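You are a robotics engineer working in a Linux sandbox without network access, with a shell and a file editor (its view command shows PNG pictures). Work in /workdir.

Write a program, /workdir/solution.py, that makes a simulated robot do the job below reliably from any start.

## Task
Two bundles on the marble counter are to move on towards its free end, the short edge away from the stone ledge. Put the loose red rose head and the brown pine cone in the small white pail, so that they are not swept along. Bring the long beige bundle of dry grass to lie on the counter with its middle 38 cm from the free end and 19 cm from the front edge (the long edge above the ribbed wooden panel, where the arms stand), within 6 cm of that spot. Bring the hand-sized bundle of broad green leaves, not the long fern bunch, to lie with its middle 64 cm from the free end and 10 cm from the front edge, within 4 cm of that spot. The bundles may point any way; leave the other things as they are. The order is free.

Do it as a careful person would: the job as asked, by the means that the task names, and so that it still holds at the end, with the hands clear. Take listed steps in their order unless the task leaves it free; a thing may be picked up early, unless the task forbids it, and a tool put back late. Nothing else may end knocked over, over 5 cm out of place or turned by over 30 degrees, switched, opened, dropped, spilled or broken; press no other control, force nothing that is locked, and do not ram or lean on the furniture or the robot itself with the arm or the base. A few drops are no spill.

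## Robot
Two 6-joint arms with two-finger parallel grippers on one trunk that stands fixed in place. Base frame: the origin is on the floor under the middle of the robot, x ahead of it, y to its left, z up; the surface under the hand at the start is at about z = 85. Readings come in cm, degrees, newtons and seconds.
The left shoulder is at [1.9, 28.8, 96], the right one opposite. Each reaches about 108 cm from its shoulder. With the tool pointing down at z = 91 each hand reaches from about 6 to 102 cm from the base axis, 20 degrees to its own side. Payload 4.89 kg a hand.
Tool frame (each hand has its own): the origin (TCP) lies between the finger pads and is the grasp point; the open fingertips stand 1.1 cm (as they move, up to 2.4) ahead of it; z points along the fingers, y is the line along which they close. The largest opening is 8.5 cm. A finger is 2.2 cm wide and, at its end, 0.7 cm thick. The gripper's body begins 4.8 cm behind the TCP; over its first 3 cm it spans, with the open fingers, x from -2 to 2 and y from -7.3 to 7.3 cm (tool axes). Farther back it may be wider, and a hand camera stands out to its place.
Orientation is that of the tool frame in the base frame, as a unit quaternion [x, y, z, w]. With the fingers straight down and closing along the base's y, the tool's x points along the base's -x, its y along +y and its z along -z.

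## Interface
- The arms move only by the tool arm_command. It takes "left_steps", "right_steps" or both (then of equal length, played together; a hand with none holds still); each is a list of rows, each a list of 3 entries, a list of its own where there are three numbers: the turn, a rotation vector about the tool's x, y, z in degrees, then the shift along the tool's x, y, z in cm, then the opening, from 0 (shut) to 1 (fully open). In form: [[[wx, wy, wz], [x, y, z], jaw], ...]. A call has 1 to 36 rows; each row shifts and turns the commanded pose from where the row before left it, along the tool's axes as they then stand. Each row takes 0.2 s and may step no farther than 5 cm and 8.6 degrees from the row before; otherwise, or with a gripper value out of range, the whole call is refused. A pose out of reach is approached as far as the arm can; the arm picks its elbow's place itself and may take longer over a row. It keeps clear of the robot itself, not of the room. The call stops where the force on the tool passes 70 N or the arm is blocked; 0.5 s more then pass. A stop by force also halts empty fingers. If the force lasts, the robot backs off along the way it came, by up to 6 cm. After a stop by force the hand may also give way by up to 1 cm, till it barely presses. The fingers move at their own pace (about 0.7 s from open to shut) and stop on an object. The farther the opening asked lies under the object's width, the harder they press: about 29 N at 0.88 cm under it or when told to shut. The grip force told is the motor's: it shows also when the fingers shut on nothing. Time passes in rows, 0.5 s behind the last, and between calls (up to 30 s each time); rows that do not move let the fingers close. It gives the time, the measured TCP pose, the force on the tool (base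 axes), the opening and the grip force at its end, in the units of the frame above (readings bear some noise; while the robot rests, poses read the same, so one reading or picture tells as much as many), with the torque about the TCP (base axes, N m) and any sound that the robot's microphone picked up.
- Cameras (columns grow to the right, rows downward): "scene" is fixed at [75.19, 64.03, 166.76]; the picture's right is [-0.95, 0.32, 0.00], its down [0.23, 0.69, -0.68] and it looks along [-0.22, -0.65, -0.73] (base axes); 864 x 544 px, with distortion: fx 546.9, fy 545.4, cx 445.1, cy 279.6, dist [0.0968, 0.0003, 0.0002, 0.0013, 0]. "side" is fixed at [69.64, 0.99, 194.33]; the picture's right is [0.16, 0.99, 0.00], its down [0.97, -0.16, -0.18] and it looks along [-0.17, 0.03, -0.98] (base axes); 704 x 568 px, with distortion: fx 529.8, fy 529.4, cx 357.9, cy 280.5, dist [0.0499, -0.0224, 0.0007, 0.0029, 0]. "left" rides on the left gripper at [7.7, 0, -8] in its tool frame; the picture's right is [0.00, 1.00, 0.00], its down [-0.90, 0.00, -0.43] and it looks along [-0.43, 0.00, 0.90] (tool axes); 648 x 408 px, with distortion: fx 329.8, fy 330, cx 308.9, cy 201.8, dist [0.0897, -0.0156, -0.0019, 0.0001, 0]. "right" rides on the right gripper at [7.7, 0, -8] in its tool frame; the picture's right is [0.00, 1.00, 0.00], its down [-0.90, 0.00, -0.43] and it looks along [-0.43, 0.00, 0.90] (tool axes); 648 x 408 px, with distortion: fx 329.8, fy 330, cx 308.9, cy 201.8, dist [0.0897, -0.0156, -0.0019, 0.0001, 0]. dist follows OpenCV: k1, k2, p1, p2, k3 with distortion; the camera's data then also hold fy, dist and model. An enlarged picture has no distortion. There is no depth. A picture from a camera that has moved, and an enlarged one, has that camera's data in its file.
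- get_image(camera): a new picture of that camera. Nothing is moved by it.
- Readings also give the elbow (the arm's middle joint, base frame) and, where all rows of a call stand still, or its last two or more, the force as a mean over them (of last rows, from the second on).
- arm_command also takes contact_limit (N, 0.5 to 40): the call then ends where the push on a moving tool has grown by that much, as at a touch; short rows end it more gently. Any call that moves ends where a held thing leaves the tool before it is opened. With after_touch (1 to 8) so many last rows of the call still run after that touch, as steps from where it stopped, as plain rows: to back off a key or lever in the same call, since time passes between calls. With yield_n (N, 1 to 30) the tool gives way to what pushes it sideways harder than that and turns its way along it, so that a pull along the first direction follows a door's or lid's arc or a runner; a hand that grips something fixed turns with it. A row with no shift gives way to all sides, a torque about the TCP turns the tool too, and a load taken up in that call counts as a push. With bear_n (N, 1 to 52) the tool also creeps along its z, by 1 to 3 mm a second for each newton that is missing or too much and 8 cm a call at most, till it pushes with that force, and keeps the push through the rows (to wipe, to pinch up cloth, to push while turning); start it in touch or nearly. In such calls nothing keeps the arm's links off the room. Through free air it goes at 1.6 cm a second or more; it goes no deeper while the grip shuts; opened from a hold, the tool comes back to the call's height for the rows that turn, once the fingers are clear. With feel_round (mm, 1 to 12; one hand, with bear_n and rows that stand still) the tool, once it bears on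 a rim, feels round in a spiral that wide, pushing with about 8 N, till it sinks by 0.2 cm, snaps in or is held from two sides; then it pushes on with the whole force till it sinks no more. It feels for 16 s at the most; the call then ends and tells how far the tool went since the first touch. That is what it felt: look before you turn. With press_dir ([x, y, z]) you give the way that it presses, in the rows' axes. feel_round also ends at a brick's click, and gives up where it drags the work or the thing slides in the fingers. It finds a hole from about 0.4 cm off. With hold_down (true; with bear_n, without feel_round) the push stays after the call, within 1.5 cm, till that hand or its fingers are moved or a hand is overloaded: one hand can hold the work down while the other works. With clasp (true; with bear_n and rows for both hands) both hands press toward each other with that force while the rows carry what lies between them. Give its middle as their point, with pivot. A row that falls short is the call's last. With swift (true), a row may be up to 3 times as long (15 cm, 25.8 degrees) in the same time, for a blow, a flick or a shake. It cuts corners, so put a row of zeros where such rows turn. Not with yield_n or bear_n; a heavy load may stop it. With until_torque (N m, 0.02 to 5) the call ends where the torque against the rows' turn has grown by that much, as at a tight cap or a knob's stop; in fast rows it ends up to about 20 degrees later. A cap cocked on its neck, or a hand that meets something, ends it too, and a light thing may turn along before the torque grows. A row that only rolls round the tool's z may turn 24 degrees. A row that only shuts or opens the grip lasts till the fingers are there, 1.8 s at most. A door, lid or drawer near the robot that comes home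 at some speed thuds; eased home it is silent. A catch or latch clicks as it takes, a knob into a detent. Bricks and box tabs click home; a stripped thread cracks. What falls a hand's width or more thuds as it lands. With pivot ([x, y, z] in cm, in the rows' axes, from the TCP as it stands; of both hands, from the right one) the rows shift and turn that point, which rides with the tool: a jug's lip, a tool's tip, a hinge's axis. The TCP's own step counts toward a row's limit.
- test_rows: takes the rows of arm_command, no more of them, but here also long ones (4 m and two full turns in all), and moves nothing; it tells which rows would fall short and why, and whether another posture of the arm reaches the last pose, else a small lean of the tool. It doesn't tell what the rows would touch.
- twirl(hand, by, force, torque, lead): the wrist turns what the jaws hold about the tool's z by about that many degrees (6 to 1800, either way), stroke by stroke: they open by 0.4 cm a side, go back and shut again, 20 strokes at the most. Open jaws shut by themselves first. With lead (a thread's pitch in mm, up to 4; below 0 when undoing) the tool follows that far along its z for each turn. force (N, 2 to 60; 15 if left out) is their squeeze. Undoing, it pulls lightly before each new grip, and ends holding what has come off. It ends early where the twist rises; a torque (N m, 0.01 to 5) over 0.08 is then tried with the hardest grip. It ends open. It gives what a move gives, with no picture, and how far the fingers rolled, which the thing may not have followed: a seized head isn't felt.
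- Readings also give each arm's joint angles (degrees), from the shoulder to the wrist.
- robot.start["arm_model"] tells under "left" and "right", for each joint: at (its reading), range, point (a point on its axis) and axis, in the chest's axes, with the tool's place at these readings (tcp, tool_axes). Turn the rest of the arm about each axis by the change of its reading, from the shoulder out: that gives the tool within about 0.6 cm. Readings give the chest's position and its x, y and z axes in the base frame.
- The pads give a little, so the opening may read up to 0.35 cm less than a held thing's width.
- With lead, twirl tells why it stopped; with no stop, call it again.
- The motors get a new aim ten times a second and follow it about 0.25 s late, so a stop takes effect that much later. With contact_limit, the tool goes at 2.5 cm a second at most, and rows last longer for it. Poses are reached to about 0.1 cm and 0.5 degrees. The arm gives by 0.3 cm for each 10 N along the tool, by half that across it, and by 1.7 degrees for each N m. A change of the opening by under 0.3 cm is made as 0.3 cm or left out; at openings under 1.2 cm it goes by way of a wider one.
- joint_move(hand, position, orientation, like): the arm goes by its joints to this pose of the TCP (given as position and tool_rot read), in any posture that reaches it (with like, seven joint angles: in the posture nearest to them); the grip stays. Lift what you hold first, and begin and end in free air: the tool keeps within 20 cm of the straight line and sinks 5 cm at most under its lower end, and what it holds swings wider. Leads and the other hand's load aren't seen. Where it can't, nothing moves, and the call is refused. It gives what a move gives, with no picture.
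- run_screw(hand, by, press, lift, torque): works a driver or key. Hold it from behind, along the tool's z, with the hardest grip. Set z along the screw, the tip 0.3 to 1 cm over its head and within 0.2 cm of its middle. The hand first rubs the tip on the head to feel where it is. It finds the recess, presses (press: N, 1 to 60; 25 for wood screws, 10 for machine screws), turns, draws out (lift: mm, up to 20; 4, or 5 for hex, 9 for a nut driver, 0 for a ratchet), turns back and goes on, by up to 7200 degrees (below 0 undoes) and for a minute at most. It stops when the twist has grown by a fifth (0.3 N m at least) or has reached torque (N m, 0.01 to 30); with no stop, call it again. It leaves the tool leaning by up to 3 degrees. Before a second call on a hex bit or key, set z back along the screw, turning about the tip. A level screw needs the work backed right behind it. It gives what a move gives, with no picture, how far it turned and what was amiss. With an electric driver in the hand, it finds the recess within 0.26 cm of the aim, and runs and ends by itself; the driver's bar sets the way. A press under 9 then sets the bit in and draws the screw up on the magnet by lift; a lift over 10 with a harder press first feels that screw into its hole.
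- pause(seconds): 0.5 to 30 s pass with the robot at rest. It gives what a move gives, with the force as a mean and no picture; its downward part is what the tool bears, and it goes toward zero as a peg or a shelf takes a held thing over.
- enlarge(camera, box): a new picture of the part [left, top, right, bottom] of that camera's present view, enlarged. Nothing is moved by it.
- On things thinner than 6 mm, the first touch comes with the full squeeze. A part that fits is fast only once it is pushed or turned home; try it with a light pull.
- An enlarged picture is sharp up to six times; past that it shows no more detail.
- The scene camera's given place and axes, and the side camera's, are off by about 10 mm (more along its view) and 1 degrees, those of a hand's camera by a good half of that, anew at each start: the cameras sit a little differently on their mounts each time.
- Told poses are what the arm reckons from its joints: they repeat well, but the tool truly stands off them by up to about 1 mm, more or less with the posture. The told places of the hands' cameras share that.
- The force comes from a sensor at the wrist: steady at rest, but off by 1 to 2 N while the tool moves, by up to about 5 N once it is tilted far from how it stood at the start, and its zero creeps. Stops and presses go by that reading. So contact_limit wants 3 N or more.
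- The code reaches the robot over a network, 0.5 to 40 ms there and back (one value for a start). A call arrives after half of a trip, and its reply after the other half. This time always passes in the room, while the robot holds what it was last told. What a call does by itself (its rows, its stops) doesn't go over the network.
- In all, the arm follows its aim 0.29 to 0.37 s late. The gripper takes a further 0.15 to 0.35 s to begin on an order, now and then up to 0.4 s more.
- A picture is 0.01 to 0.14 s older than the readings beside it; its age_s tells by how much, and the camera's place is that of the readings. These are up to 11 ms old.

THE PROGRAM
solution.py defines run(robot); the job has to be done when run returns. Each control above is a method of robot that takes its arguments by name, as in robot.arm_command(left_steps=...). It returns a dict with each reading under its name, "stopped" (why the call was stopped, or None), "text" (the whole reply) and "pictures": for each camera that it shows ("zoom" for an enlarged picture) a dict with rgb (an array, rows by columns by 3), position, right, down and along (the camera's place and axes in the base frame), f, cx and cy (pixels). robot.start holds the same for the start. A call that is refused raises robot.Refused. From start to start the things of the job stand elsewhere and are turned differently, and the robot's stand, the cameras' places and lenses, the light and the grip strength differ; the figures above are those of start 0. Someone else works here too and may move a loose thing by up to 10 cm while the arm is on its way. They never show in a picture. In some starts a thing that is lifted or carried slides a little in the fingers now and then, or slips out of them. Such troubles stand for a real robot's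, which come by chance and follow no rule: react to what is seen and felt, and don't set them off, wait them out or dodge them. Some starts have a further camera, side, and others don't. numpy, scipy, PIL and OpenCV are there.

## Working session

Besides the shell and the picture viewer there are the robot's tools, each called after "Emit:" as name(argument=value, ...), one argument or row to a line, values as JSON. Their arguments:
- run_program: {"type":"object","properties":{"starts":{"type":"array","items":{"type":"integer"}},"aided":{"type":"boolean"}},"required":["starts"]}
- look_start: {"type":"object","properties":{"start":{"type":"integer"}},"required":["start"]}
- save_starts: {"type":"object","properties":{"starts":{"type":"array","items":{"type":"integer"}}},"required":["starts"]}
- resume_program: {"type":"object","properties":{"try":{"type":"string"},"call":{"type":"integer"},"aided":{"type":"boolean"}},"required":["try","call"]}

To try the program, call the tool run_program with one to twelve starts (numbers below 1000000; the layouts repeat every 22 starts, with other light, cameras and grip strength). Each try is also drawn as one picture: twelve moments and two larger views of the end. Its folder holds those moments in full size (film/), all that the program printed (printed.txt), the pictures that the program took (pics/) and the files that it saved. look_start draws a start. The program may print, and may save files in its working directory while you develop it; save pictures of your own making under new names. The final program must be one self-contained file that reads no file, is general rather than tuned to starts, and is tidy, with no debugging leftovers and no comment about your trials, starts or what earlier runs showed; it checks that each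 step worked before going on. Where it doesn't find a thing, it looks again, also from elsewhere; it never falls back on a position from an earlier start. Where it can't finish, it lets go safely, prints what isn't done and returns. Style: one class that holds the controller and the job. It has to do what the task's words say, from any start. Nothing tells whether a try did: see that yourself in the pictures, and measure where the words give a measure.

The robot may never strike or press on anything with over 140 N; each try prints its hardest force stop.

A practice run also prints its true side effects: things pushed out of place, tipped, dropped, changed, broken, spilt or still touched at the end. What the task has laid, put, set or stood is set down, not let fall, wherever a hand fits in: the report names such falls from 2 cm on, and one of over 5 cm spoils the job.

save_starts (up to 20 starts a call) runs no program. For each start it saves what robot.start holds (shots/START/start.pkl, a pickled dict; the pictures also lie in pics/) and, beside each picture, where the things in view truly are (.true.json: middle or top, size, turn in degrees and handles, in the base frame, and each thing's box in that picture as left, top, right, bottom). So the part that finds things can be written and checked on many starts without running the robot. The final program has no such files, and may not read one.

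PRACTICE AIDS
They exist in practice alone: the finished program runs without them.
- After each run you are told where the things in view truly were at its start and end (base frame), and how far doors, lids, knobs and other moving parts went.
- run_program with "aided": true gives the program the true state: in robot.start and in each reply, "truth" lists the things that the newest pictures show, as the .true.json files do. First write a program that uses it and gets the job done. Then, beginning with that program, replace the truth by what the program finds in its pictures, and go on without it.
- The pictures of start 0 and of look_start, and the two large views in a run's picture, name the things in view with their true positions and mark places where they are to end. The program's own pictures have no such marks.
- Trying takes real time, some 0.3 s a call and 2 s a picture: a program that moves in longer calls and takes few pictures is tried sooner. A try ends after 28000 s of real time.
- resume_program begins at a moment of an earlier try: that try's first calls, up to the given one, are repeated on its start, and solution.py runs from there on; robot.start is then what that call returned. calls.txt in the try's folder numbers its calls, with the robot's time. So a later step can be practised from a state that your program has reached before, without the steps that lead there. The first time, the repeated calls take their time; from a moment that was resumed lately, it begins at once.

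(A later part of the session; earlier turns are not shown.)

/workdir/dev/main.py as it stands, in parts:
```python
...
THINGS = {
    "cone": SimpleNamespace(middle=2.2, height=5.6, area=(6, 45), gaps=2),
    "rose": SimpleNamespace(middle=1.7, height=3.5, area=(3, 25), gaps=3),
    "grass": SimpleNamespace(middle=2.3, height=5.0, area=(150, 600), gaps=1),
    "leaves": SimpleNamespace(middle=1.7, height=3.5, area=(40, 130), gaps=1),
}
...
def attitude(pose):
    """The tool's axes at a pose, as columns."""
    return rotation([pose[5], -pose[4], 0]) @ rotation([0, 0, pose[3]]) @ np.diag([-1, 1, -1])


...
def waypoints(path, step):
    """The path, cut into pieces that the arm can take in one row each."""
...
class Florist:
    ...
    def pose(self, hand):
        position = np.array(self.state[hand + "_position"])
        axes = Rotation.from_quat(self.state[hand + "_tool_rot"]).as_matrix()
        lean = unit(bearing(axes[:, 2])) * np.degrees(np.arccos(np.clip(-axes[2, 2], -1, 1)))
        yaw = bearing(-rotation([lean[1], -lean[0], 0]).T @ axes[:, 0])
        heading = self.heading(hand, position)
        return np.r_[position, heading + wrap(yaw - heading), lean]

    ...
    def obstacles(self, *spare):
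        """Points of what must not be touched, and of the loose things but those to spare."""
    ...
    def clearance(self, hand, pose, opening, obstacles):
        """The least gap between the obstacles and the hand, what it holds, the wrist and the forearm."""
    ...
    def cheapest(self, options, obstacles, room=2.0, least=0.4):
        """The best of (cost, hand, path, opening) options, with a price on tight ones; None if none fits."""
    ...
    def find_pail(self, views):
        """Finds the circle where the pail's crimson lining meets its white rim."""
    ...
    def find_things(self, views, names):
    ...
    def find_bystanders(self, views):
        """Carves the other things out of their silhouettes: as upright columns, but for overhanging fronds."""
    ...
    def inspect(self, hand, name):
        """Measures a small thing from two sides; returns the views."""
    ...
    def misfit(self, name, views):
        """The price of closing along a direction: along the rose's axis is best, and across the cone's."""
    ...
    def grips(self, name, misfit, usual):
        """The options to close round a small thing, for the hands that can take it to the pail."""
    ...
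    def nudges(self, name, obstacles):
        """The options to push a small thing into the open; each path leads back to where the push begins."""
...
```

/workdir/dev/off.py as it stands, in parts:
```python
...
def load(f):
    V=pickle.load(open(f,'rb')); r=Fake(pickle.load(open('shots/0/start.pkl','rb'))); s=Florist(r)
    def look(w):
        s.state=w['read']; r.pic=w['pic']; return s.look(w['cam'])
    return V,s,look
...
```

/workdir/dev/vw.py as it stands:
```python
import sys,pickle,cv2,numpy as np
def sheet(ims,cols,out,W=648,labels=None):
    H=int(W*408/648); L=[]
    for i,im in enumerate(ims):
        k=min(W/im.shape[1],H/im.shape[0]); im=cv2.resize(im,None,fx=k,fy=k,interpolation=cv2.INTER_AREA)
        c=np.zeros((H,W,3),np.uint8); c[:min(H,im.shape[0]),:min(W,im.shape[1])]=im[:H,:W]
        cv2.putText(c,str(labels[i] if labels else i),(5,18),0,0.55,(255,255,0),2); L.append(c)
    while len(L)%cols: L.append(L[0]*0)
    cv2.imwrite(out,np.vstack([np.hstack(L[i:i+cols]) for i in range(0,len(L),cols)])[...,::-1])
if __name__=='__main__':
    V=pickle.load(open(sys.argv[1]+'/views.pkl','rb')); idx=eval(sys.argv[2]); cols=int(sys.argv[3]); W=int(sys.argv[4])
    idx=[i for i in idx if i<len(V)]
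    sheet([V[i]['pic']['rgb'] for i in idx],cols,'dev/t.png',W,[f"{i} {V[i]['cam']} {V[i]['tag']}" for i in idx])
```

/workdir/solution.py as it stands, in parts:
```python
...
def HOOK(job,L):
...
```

```bash
cd /workdir; for r in runs/029_*; do echo $r $(grep "^shows" $r/log.txt | awk '{printf "%.2f ",$3}') $(grep RAISED $r/log.txt); done; awk 'length>120{print FILENAME": "FNR": "length}' dev/main.py; python -m pyflakes dev/main.py 2>&1 | head; python - <<'E'
import re
s=open('/workdir/dev/main.py').read()
for n in re.findall(r'def (\w+)',s):
    if len(re.findall(r'\b'+n+r'\b',s))<2: print('unused',n)
for n in re.findall(r'^([A-Z_]+) =',s,re.M):
    if len(re.findall(r'\b'+n+r'\b',s))<2: print('unused',n)
print([l for l in s.splitlines() if 'print' in l or 'open(' in l])
E
cat dev/bench.py
```

```text
runs/029_start140 0.98 0.83 0.98 0.96
runs/029_start141 0.99 0.90 0.99 0.97
runs/029_start143 0.98 0.85 0.98 0.98
runs/029_start145 0.98 0.83 0.99 0.98
runs/029_start146 0.98 0.84 0.99 0.96
runs/029_start149 0.97 0.82 0.99 0.96
runs/029_start150 0.98 0.84 0.98 0.98
runs/029_start151 0.96 0.81 0.99 0.98
python3.13: No module named pyflakes
unused __init__
unused run
['            print(" ".join([step.__name__, *(word for word in arguments if isinstance(word, str))]) + ":", trouble)', '            print("recover:", trouble)', '            print("Not done: the counter\'s edges were not found, so nothing was moved.")', '        print("Not done: " + "; ".join(undone) + "." if undone else "Done.")']

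TRIES=12
def HOOK(job,L):
    rng=np.random.default_rng(int(abs(L.start['left_position'][0])*1000+abs(L.start['left_position'][1])*37))
    left={'cone':3,'rose':3}; stow=job.stow; carry=job.carry_low; cur={}
    N={'cone':'pine cone','rose':'rose head'}
    def stow2(name):
        cur['n']=name
        if cur.pop('dropped',None):
            t=L.truth[N[name]]['centre']; print(f"   {name} lies at pail+{np.round(np.subtract(t,[*job.pail[:2],85]),1).tolist()}")
        return stow(name)
    stow2.__name__='stow'
    def carry2(hand,release):
        carry(hand,release); n=cur['n']
        if left[n]:
            left[n]-=1; p=job.pose(hand); p[2]=rng.uniform(97,106); job.move(hand,[p],step=3.5)
            job.taken_from.pop(hand); job.set_jaw(hand,job.state[hand+'_grip_width']+1.5); cur['dropped']=1
            raise RuntimeError(f'drop {p[2]-85:.0f}')
    job.stow=stow2; job.carry_low=carry2; job.move_bundles=lambda:None
    job.work()
```

```bash
cd /workdir; cp dev/main.py dev/main_v030.py; cat dev/main.py dev/tail.py dev/bench.py > solution.py; python -c "import ast;ast.parse(open('solution.py').read())"
```

```text
(no output)
```

Emit:
run_program(
  starts=[151,149,145,14],
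  aided=true,
)

```text
start 151: the program ran to its end; ended at 772 s after 561 calls; force stops 0; side effects: none; picture: runs/030_start151/film.png
truly, at the start (base frame, cm): rose head middle [54.1, 6.1, 86.7], turned 163.0 degrees; dye pail middle [87.9, -21.5, 92.5], turned -4.0 degrees; pine cone middle [80.1, -6.8, 87.8], turned -92.0 degrees; dry grass bundle middle [67.0, 3.0, 87.7], turned 0.0 degrees; marble counter top [54.0, 10.0, 85.0], turned -90.0 degrees; bundle of washed leaves middle [54.5, -20.9, 86.7], turned 88.0 degrees
truly, at the end (base frame, cm): rose head middle [84.3, -20.9, 87.2], turned -174.0 degrees; dye pail middle [87.9, -21.5, 92.5], turned -4.0 degrees; pine cone middle [88.0, -21.7, 88.2], turned -146.0 degrees; dry grass bundle middle [66.8, 2.3, 87.7], turned -2.0 degrees; marble counter top [54.0, 10.0, 85.0], turned -90.0 degrees; bundle of washed leaves middle [54.5, -20.9, 86.7], turned 88.0 degrees; rose petal middle [41.6, -46.3, 85.1], turned 110.0 degrees; fern bunch middle [55.4, -45.0, 89.4], turned -95.0 degrees
truly, parts that move: blue tape dispenser roll turns from 0 (shut) to 360 (open) degrees: -0 at the start, -0 to -0 on the way, -0 at the end; blue small tape dispenser roll turns from 0 (shut) to 360 (open) degrees: -0 at the start, -0 to -0 on the way, -0 at the end
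stow cone: it slipped in the fingers
stow cone: it slipped in the fingers
stow cone: drop 18
   cone lies at pail+[-17.6, 3.7, 2.2]
stow cone: drop 13
   cone lies at pail+[-5.2, 11.4, 1.4]
stow cone: drop 19
   cone lies at pail+[-15.2, 21.8, 1.4]
stow cone: it slipped in the fingers
stow rose: drop 17
   rose lies at pail+[-28.9, 7.8, 1.6]
stow rose: drop 15
   rose lies at pail+[-28.8, 7.3, 1.6]
stow rose: drop 13
   rose lies at pail+[-17.8, -4.6, 1.7]
Not done: the bundle of grass is not at its place; the bundle of leaves is not at its place.

start 149: the program ran to its end; ended at 927 s after 657 calls; force stops 0; side effects: none; picture: runs/030_start149/film.png
truly, at the start (base frame, cm): rose head middle [53.1, 1.0, 86.7], turned 141.0 degrees; dye pail middle [90.9, -24.0, 92.5], turned -57.0 degrees; pine cone middle [81.7, 5.4, 87.8], turned -89.0 degrees; dry grass bundle middle [67.0, 3.0, 87.7], turned 0.0 degrees; marble counter top [54.0, 10.0, 85.0], turned -90.0 degrees; bundle of washed leaves middle [50.4, -22.7, 86.7], turned 0.0 degrees
truly, at the end (base frame, cm): rose head middle [94.6, -21.5, 86.9], turned -104.0 degrees; dye pail middle [92.2, -23.8, 92.5], turned -54.0 degrees; pine cone middle [92.7, -24.7, 86.8], turned -92.0 degrees; dry grass bundle middle [67.0, 3.0, 87.7], turned 0.0 degrees; marble counter top [54.0, 10.0, 85.0], turned -90.0 degrees; bundle of washed leaves middle [50.4, -22.7, 86.7], turned 0.0 degrees; rose petal middle [41.6, -46.3, 85.1], turned 110.0 degrees; fern bunch middle [57.0, -43.2, 89.4], turned -90.0 degrees
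truly, parts that move: blue tape dispenser roll turns from 0 (shut) to 360 (open) degrees: -0 at the start, -0 to -0 on the way, -0 at the end; blue small tape dispenser roll turns from 0 (shut) to 360 (open) degrees: -0 at the start, -0 to -0 on the way, -0 at the end
stow cone: it slipped in the fingers
stow cone: it slipped in the fingers
stow cone: drop 19
   cone lies at pail+[-11.1, -1.6, 1.4]
stow cone: drop 16
   cone lies at pail+[-12.2, -1.3, 1.4]
stow cone: drop 12
   cone lies at pail+[-8.8, -5.6, 1.4]
stow cone: it slipped in the fingers
stow cone: it slipped in the fingers
stow rose: drop 16
   rose lies at pail+[-12.4, 26.6, 1.5]
stow rose: drop 19
   rose lies at pail+[-11.2, -2.0, 1.5]
stow rose: drop 15
   rose lies at pail+[-9.3, -3.3, 1.2]
Not done: the bundle of grass is not at its place; the bundle of leaves is not at its place.

start 145: the program ran to its end; ended at 941 s after 719 calls; force stops 0; side effects: none; picture: runs/030_start145/film.png
truly, at the start (base frame, cm): rose head middle [38.3, -8.9, 86.7], turned 126.0 degrees; dye pail middle [89.5, -24.9, 92.5], turned -72.0 degrees; pine cone middle [89.8, -7.9, 87.8], turned 16.0 degrees; dry grass bundle middle [62.0, 3.0, 87.7], turned 0.0 degrees; marble counter top [49.0, 10.0, 85.0], turned -90.0 degrees; bundle of washed leaves middle [45.4, -22.7, 86.7], turned 0.0 degrees
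truly, at the end (base frame, cm): rose head middle [92.0, -22.8, 87.2], turned 160.0 degrees; dye pail middle [89.6, -24.9, 92.5], turned -72.0 degrees; pine cone middle [87.1, -24.3, 88.2], turned -179.0 degrees; dry grass bundle middle [62.0, 3.0, 87.7], turned 0.0 degrees; marble counter top [49.0, 10.0, 85.0], turned -90.0 degrees; bundle of washed leaves middle [45.4, -22.7, 86.7], turned 0.0 degrees; fern bunch middle [50.8, -44.9, 89.4], turned -92.0 degrees; rose petal middle [36.6, -46.3, 85.1], turned 110.0 degrees; rose petal middle [62.2, 60.3, 85.2], turned -100.0 degrees
truly, parts that move: blue tape dispenser roll turns from 0 (shut) to 360 (open) degrees: -0 at the start, -0 to -0 on the way, -0 at the end; blue small tape dispenser roll turns from 0 (shut) to 360 (open) degrees: -0 at the start, -0 to -0 on the way, -0 at the end
stow cone: drop 18
   cone lies at pail+[-3.1, 12.5, 1.4]
stow cone: it slipped in the fingers
stow cone: it slipped in the fingers
stow cone: drop 16
   cone lies at pail+[-21.4, -3.5, 1.4]
stow cone: drop 16
   cone lies at pail+[-9.3, -0.9, 2.8]
stow rose: it slipped in the fingers
stow rose: drop 20
   rose lies at pail+[-33.9, 8.7, 1.5]
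stow rose: it slipped in the fingers
stow rose: drop 17
   rose lies at pail+[-3.9, 21.2, 1.4]
stow rose: drop 13
   rose lies at pail+[-9.9, 15.9, 1.2]
Not done: the bundle of grass is not at its place; the bundle of leaves is not at its place.

start 14: the program ran to its end; ended at 652 s after 490 calls; force stops 0; side effects: none; picture: runs/030_start14/film.png
truly, at the start (base frame, cm): rose head middle [45.6, 4.7, 86.7], turned -35.0 degrees; dye pail middle [82.5, -14.8, 92.5], turned -88.0 degrees; pine cone middle [86.5, 2.1, 87.8], turned 148.0 degrees; dry grass bundle middle [62.0, 3.0, 87.7], turned 0.0 degrees; marble counter top [49.0, 10.0, 85.0], turned -90.0 degrees; bundle of washed leaves middle [45.4, -22.7, 86.7], turned 0.0 degrees
truly, at the end (base frame, cm): rose head middle [85.6, -13.9, 87.4], turned 146.0 degrees; dye pail middle [82.6, -14.8, 92.5], turned -88.0 degrees; pine cone middle [81.2, -16.2, 86.8], turned 98.0 degrees; dry grass bundle middle [61.8, 3.1, 87.7], turned 0.0 degrees; marble counter top [49.0, 10.0, 85.0], turned -90.0 degrees; bundle of washed leaves middle [45.4, -22.7, 86.7], turned 0.0 degrees; fern bunch middle [52.0, -43.2, 89.4], turned -90.0 degrees; rose petal middle [36.6, -46.3, 85.1], turned 110.0 degrees; rose petal middle [62.2, 60.3, 85.2], turned -100.0 degrees
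truly, parts that move: blue tape dispenser roll turns from 0 (shut) to 360 (open) degrees: -0 at the start, -0 to -0 on the way, -0 at the end; blue small tape dispenser roll turns from 0 (shut) to 360 (open) degrees: -0 at the start, -0 to -0 on the way, -0 at the end
stow cone: drop 18
   cone lies at pail+[-27.1, 0.1, 1.4]
stow cone: drop 16
   cone lies at pail+[-17.3, 2.9, 2.4]
stow cone: drop 14
   cone lies at pail+[-13.5, -2.7, 1.4]
stow rose: drop 17
   rose lies at pail+[3.5, -12.1, 1.7]
stow rose: drop 21
   rose lies at pail+[-13.5, 16.8, 1.2]
stow rose: drop 13
   rose lies at pail+[-8.3, -2.6, 1.5]
Not done: the bundle of grass is not at its place; the bundle of leaves is not at its place.
```

```bash
cd /workdir; python - <<'E'
import pickle,numpy as np
for r in ('030_start151','030_start145'):
    V=pickle.load(open(f'runs/{r}/views.pkl','rb')); last=None
    for i,w in enumerate(V):
        f=w['truth'].get('fern bunch')
        if f and (last is None or np.linalg.norm(np.subtract(f['centre'],last))>0.2):
            print(r,i,'call',w['n'],w['tag'],f['centre'],'cone',w['truth']['pine cone']['centre'],'rose',w['truth']['rose head']['centre']); last=f['centre']
E
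```

```text
030_start151 4 call 8 find_counter [57.0, -43.2, 89.4] cone [80.1, -6.8, 87.8] rose [54.1, 6.1, 86.7]
030_start151 28 call 69 take_hold [55.8, -43.1, 90.3] cone [72.5, -28.0, 86.4] rose [54.1, 6.1, 86.7]
030_start151 29 call 84 in_pail [55.7, -44.9, 89.4] cone [73.4, -27.9, 86.4] rose [54.1, 6.1, 86.7]
030_start151 43 call 110 take_hold [55.5, -44.7, 89.6] cone [73.4, -27.9, 86.4] rose [54.1, 6.1, 86.7]
030_start151 44 call 127 in_pail [55.4, -45.0, 89.4] cone [70.0, -17.8, 87.2] rose [54.1, 6.1, 86.7]
030_start145 4 call 8 find_counter [52.0, -43.2, 89.4] cone [89.8, -7.9, 87.8] rose [38.3, -8.9, 86.7]
030_start145 73 call 203 take_hold [50.8, -44.9, 89.4] cone [68.1, -28.5, 86.4] rose [38.3, -8.9, 86.7]
```

```bash
cd /workdir; grep -n "#6[0-9] " runs/030_start151/log.txt | head -1; awk '/#57 /{p=1} /#84 /{exit} p' runs/030_start151/log.txt | cut -c1-200; echo; awk '/#19[0-9] /{p=1} /#208 /{exit} p' runs/030_start145/log.txt | cut -c1-200; cat dev/mv.py; python dev/mv.py 2 648 030_start151:25,26,27,28 030_start145:72,73
```

```text
97:  #60 t80 l n9 [40.0, 44.9, 120.1, -0.1, -0.0, -0.1] ask8.50 w8.53 g0.0 F[-0.4, -0.1, 0.6] J6 -28.1 
  #57 t76 l n9 [64.0, 22.1, 122.0, -60.0, 8.3, -0.3] ask8.50 w8.53 g0.1 F[0.0, 0.7, 0.4] J6 -53.4 
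  #57 t76 r n9 [54.0, -24.0, 120.0, -39.8, 0.0, 0.5] ask8.50 w8.49 g0.1 F[0.1, 0.4, -0.1] J6 45.0 
  #58 view 23 left
  #59 view 24 right
find_pail True [87.6, -21.5, 100.0]
take_stock -> {'cone': ([71.8, -27.5, 87.2], 136, 19), 'rose': ([53.7, 6.5, 86.7], 88, 8), 'grass': ([67.1, 3.3, 87.3], 84, 322), 'leaves': ([54.3, -20.9, 86.7], 107, 74)} {'grass': [59.0, 22.9], 'lea
  #60 t80 l n9 [40.0, 44.9, 120.1, -0.1, -0.0, -0.1] ask8.50 w8.53 g0.0 F[-0.4, -0.1, 0.6] J6 -28.1 
inspect right cone
choose -> right [74.3, -24.4, 111.2, -39.0, 0.0, 0.0] 8.5 gap 21.5 cpu 0.0
  #61 t82 r n5 [74.3, -24.5, 111.1, -39.2, -0.4, -0.4] ask8.50 w8.49 g0.0 F[-0.1, 0.2, 0.7] J6 42.7 
  #62 view 25 right
choose -> right [69.2, -30.6, 111.2, -39.0, 0.0, 0.0] 8.5 gap 24.1 cpu 0.0
  #63 t84 r n2 [69.2, -30.5, 111.2, -39.3, 0.1, 0.1] ask8.50 w8.49 g0.2 F[0.0, -0.1, 0.2] J6 37.4 
  #64 view 26 right
inspect -> {'cone': ([72.3, -27.6, 86.4], 127, 36), 'rose': ([53.7, 6.5, 86.7], 88, 8), 'grass': ([67.1, 3.3, 87.3], 84, 322), 'leaves': ([54.3, -20.9, 86.7], 107, 74)} 
choose -> left [87.6, -21.5, 101.0, -30.4, 44.8, -26.3] 4.8 gap 1.0 cpu 0.5
choose -> right [87.6, -21.5, 99.5, -35.1, 2.0, 0.2] 4.8 gap 1.2 cpu 0.3
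choose -> right [72.3, -27.2, 88.3, -9.1, -0.0, -16.0] 7.2 gap 0.8 cpu 7.2
take_hold cone
approach cone
  #65 t94 r n1 [69.1, -30.6, 111.2, -39.3, 0.0, 0.1] ask7.20 w7.19 g0.0 F[-0.2, -0.1, 0.3] J6 37.3 
  #66 t96 r n5 [72.5, -25.2, 95.1, -8.8, 0.3, -16.1] ask7.20 w7.19 g0.2 F[-0.1, -0.6, 0.1] J6 17.7 
  #67 view 27 right
shows -> 0.94840807
  #68 t100 r n15 [72.3, -27.1, 88.3, -9.4, 0.2, -16.0] ask7.20 w7.16 g0.1 F[0.8, 0.2, 0.7] J6 16.6 
  #69 view 28 right
shows -> 0.8538411
  #70 t102 r n1 [72.3, -27.1, 88.4, -9.6, -0.1, -16.3] ask4.60 w4.8 g15.2 F[-1.4, -0.3, 4.0] J6 16.8 
  #71 t103 r n1 [72.2, -27.2, 88.5, -9.3, 0.2, -16.2] ask2.60 w4.77 g21.0 F[-1.3, -0.7, 4.2] J6 16.6 
  #72 t104 r n1 [72.2, -27.2, 88.5, -9.3, 0.2, -16.3] ask2.60 w4.77 g21.3 F[-1.2, -0.6, 4.2] J6 16.5 
  #73 t105 r n1 [72.2, -27.2, 88.5, -9.3, 0.2, -16.3] ask2.60 w4.77 g21.5 F[-1.8, -0.4, 4.2] J6 16.5 
  #74 t106 r n1 [72.2, -27.2, 88.5, -9.3, 0.2, -16.3] ask2.60 w4.77 g21.4 F[-1.2, -0.9, 4.4] J6 16.5 
  #75 t107 r n6 [72.4, -25.6, 93.6, -9.3, -0.3, -15.9] ask2.60 w2.6 g0.2 F[-0.3, -1.0, -0.3] J6 17.7 stopped in row 6 (right hand): the held thing left the tool; the commanded pose is now the measured
  #76 t108 r n1 [72.4, -25.6, 93.6, -9.3, -0.3, -15.9] ask2.60 w2.6 g0.1 F[-0.6, -0.9, -0.5] J6 17.7 
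  #77 t109 r n1 [72.4, -25.6, 93.6, -9.3, -0.3, -15.9] ask2.60 w2.6 g0.0 F[-0.3, -0.8, -0.3] J6 17.7 
  #78 t110 r n1 [72.4, -25.6, 93.6, -9.3, -0.3, -15.9] ask2.60 w2.6 g0.0 F[-0.5, -0.8, -0.2] J6 17.7 
take_hold RAISED it slipped in the fingers
recover
  #79 t111 r n1 [72.4, -25.6, 93.6, -9.3, -0.3, -15.9] ask3.40 w3.41 g0.2 F[-0.3, -0.9, -0.4] J6 17.7 
  #80 t113 r n4 [72.4, -23.7, 100.4, -9.3, -0.3, -15.9] ask3.40 w3.41 g0.0 F[-0.4, -0.7, -0.1] J6 19.3 
  #81 t115 r n9 [40.0, -35.0, 119.9, 0.2, 0.2, 0.1] ask3.40 w3.41 g0.1 F[0.1, 0.4, 0.3] J6 -11.4 
  #82 t117 r n1 [40.0, -35.0, 119.9, 0.2, 0.1, 0.1] ask8.50 w8.53 g0.0 F[0.1, 0.0, 0.5] J6 -11.4 
in_pail cone
choose -> right [86.8, -18.3, 112.1, 124.9, 10.0, 0.9] 8.5 gap 16.2 cpu 0.0
  #83 t121 r n17 [86.9, -18.4, 112.0, 125.0, 9.7, 0.8] ask8.50 w8.53 g0.1 F[0.5, 0.2, 0.2] J6 -117.9 

  #190 view 67 right
  #191 t268 l n9 [64.0, 21.9, 122.0, -60.3, 8.0, 0.1] ask8.50 w8.52 g0.2 F[0.1, -0.2, -0.9] J6 -53.4 
  #191 t268 r n9 [54.0, -23.9, 120.0, -39.9, 0.3, -0.1] ask8.50 w8.52 g0.0 F[0.0, -0.7, 0.6] J6 45.5 
  #192 view 68 left
  #193 view 69 right
find_pail True [89.5, -25.0, 100.0]
take_stock -> {'cone': ([67.9, -28.4, 87.2], 138, 17), 'rose': ([38.2, -8.7, 86.7], 114, 8), 'grass': ([62.2, 3.3, 87.3], 85, 315), 'leaves': ([45.3, -22.7, 86.7], -160, 73)} {'grass': [54.0, 22.9], '
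  #194 t273 l n9 [40.0, 44.9, 119.9, 0.2, 0.2, -0.2] ask8.50 w8.52 g0.2 F[0.3, 0.9, -0.4] J6 -28.1 
inspect right cone
choose -> right [70.5, -25.3, 111.2, -39.8, 0.0, 0.0] 8.5 gap 22.0 cpu 0.0
  #195 t275 r n5 [70.4, -25.3, 111.2, -39.9, -0.1, 0.0] ask8.50 w8.52 g0.1 F[-0.3, -0.4, 0.6] J6 42.8 
  #196 view 70 right
choose -> right [65.4, -31.4, 111.2, -39.8, 0.0, 0.0] 8.5 gap 7.2 cpu 0.0
  #197 t276 r n2 [65.3, -31.5, 111.2, -40.0, 0.1, 0.2] ask8.50 w8.52 g0.1 F[0.0, 0.0, 0.5] J6 37.1 
  #198 view 71 right
inspect -> {'cone': ([68.3, -28.6, 86.4], 132, 31), 'rose': ([38.2, -8.7, 86.7], 114, 8), 'grass': ([62.2, 3.3, 87.3], 85, 315), 'leaves': ([45.3, -22.7, 86.7], -160, 73)} 
choose -> right [89.5, -25.0, 99.5, -17.6, 4.0, 0.2] 4.8 gap 1.2 cpu 0.2
choose -> right [68.6, -28.3, 88.3, -40.0, -11.3, -11.3] 6.0 gap 0.8 cpu 2.2
take_hold cone
approach cone
  #199 t281 r n1 [65.4, -31.4, 111.2, -40.0, 0.0, 0.1] ask6.00 w6.05 g0.0 F[-0.2, -0.1, 0.7] J6 37.1 
  #200 t283 r n4 [69.9, -27.0, 95.0, -40.1, -11.4, -11.5] ask6.00 w6.05 g0.0 F[-0.9, -0.6, 1.2] J6 46.4 
  #201 view 72 right
shows -> 0.97983897
  #202 t288 r n15 [68.7, -28.4, 88.2, -40.1, -11.4, -11.5] ask6.00 w6.05 g0.1 F[-0.6, -0.1, 2.2] J6 45.3 
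  #203 view 73 right
shows -> 1.0
  #204 t289 r n1 [68.7, -28.4, 88.1, -40.1, -11.4, -11.5] ask4.60 w4.63 g0.2 F[-0.6, -0.5, 2.0] J6 45.3 
  #205 t290 r n1 [68.7, -28.4, 88.1, -40.1, -11.4, -11.5] ask4.20 w4.25 g0.0 F[-0.8, -0.4, 1.7] J6 45.4 
  #206 t291 r n1 [68.7, -28.4, 88.1, -40.1, -11.4, -11.5] ask3.80 w3.84 g0.1 F[-1.0, -0.2, 1.8] J6 45.3 
  #207 t292 r n1 [68.7, -28.4, 88.2, -40.1, -11.4, -11.5] ask3.40 w3.67 g19.7 F[-0.7, -0.4, 1.6] J6 45.4 
import sys,pickle; sys.path.insert(0,'dev')
from vw import sheet
# mv.py cols width run:idx ...
cols,W=int(sys.argv[1]),int(sys.argv[2]); ims=[];lab=[];C={}
for a in sys.argv[3:]:
    r,i=a.split(':')
    if r not in C: C[r]=pickle.load(open(f'runs/{r}/views.pkl','rb'))
    for k in i.split(','):
        v=C[r][int(k)]; ims.append(v['pic']['rgb']); lab.append(f"{r[4:]} {k} {v['cam']} {v['tag'][-14:]}")
sheet(ims,cols,'dev/t.png',W,lab)
```

View /workdir/dev/t.png

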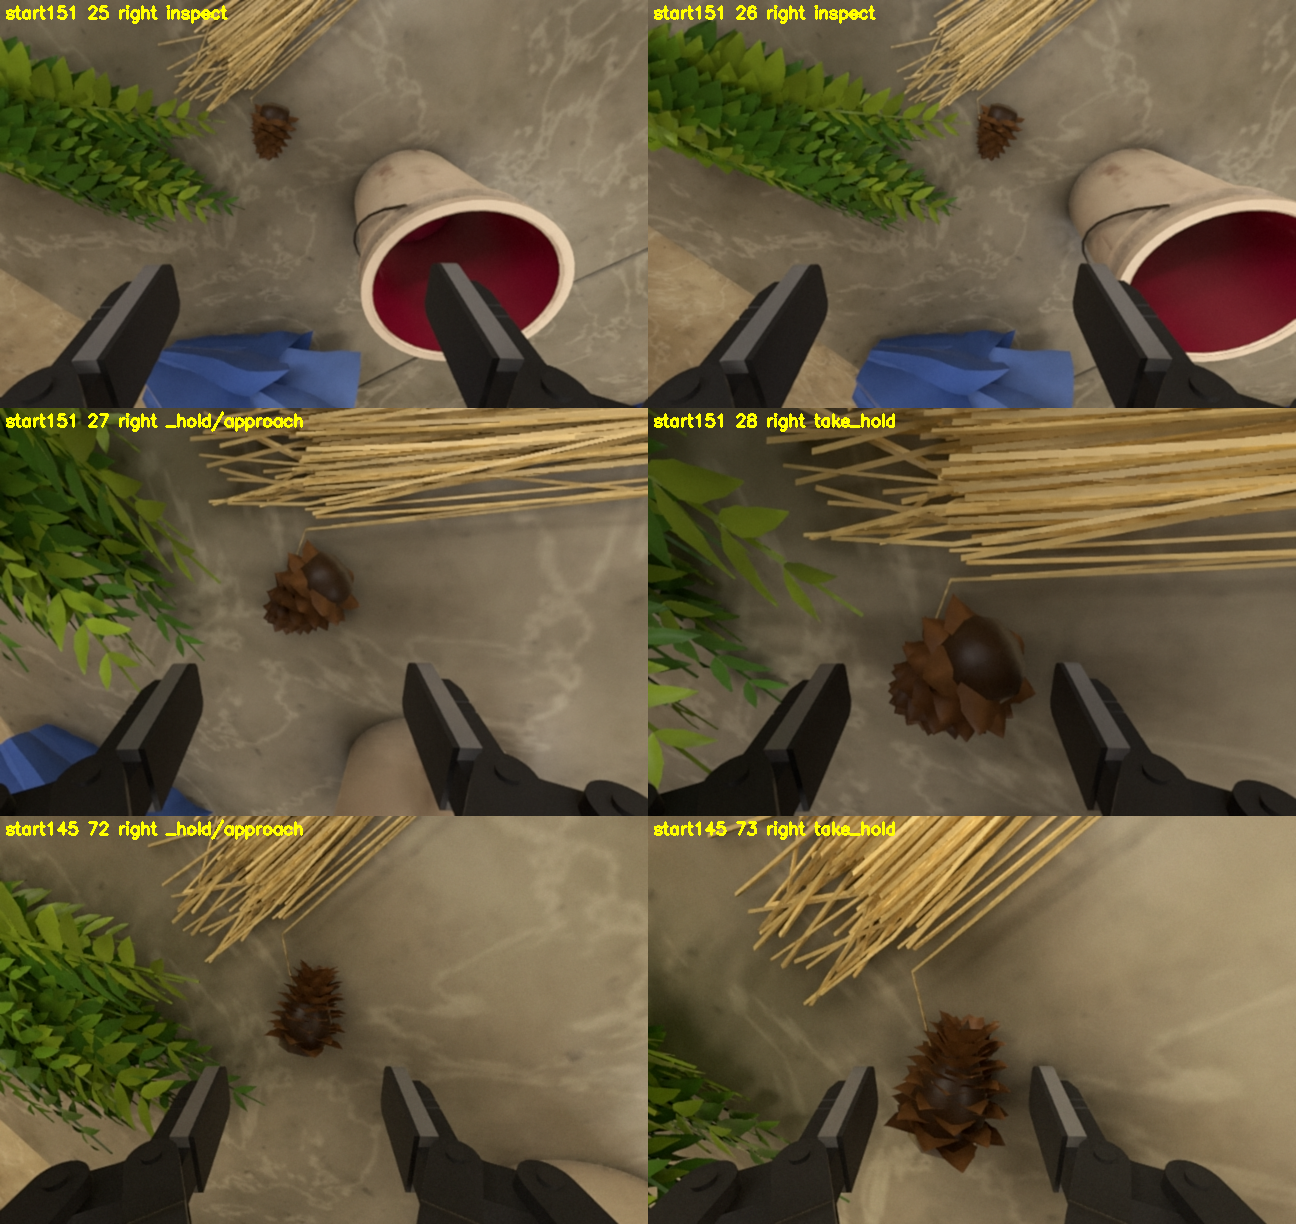

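```bash
cd /workdir; cat > dev/c10.py <<'E'
import sys; sys.path.insert(0,'dev')
from off import *
import main
from multiprocessing import Pool
C0=main.colours
def one(a):
    run,last,k=a
    def col(tone):
        c=C0(tone); c['fronds']=ndimage.maximum_filter(c['fronds'],k-12) if k>13 else c['fronds']; return c
    V,s,look=load(f'runs/{run}/views.pkl'); s.mount,s.edges=pickle.load(open(f'runs/{run}/cal.pkl','rb'))
    main.colours=col
    ov=[look(w) for w in V[last-11:last-1]]; s.overview=ov; s.find_pail(ov); s.find_things(ov,THINGS); s.find_bystanders(ov)
    it=iter([look(w) for w in V[last-1:last+1]]); s.look_at=lambda *a: next(it)
    views=s.inspect('right','cone'); misfit=s.misfit('cone',views)
    O=s.obstacles('cone'); t=time.time(); g=s.cheapest(s.grips('cone',misfit,'right'),O)
    n=None if g else s.cheapest(s.nudges('cone',O),O)
    main.colours=C0
    ov=[look(w) for w in V[last-11:last+1]]; s.find_bystanders(ov); s.pail=None; F=s.obstacles('cone','grass','rose','leaves')
    p=g or n
    return run,k,'grip' if g else 'nudge' if n else None,p and p.pose.round(1),p and p.opening,p and round(min(s.clearance(p.hand,q,p.opening,F) for q in waypoints(p.path,1)),1),p and round(misfit(attitude(p.pose)[:2,1]),1),round(time.time()-t,1)
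if __name__=='__main__':
    with Pool() as P:
        for r in P.map(one,[(r,l,k) for r,l in (('030_start151',26),('030_start145',71)) for k in (13,21,29,37)],1): print(*r)
E
python dev/c10.py
```

```text
030_start151 13 grip [ 72.3 -27.2  88.3  -9.1  -0.  -16. ] 7.2 0.8 1.1 6.0
030_start151 21 grip [ 72.4 -27.5  87.8  30.9  -4.9  -4.9] 8.5 0.9 2.8 5.9
030_start151 29 grip [  72.5  -27.6   87.9 -109.1   -7.     0. ] 7.2 1.3 1.9 6.7
030_start151 37 grip [  72.5  -27.6   87.9 -119.1   -7.     0. ] 7.2 1.5 2.3 6.4
030_start145 13 grip [ 68.6 -28.3  88.3 -40.  -11.3 -11.3] 6.0 0.8 -0.2 3.4
030_start145 21 grip [  68.4  -28.6   87.9 -130.    -7.     0. ] 8.5 1.7 4.0 4.0
030_start145 29 grip [  68.4  -28.6   87.9 -130.    -7.     0. ] 8.5 1.7 4.0 3.3
030_start145 37 grip [  68.4  -28.6   87.9 -130.    -7.     0. ] 8.5 1.7 4.0 3.9
```

```bash
cd /workdir; cp dev/main.py solution.py; cmp solution.py dev/main_v030.py && grep -c "truth\|pickle\|HOOK" solution.py
```

```text
0
```

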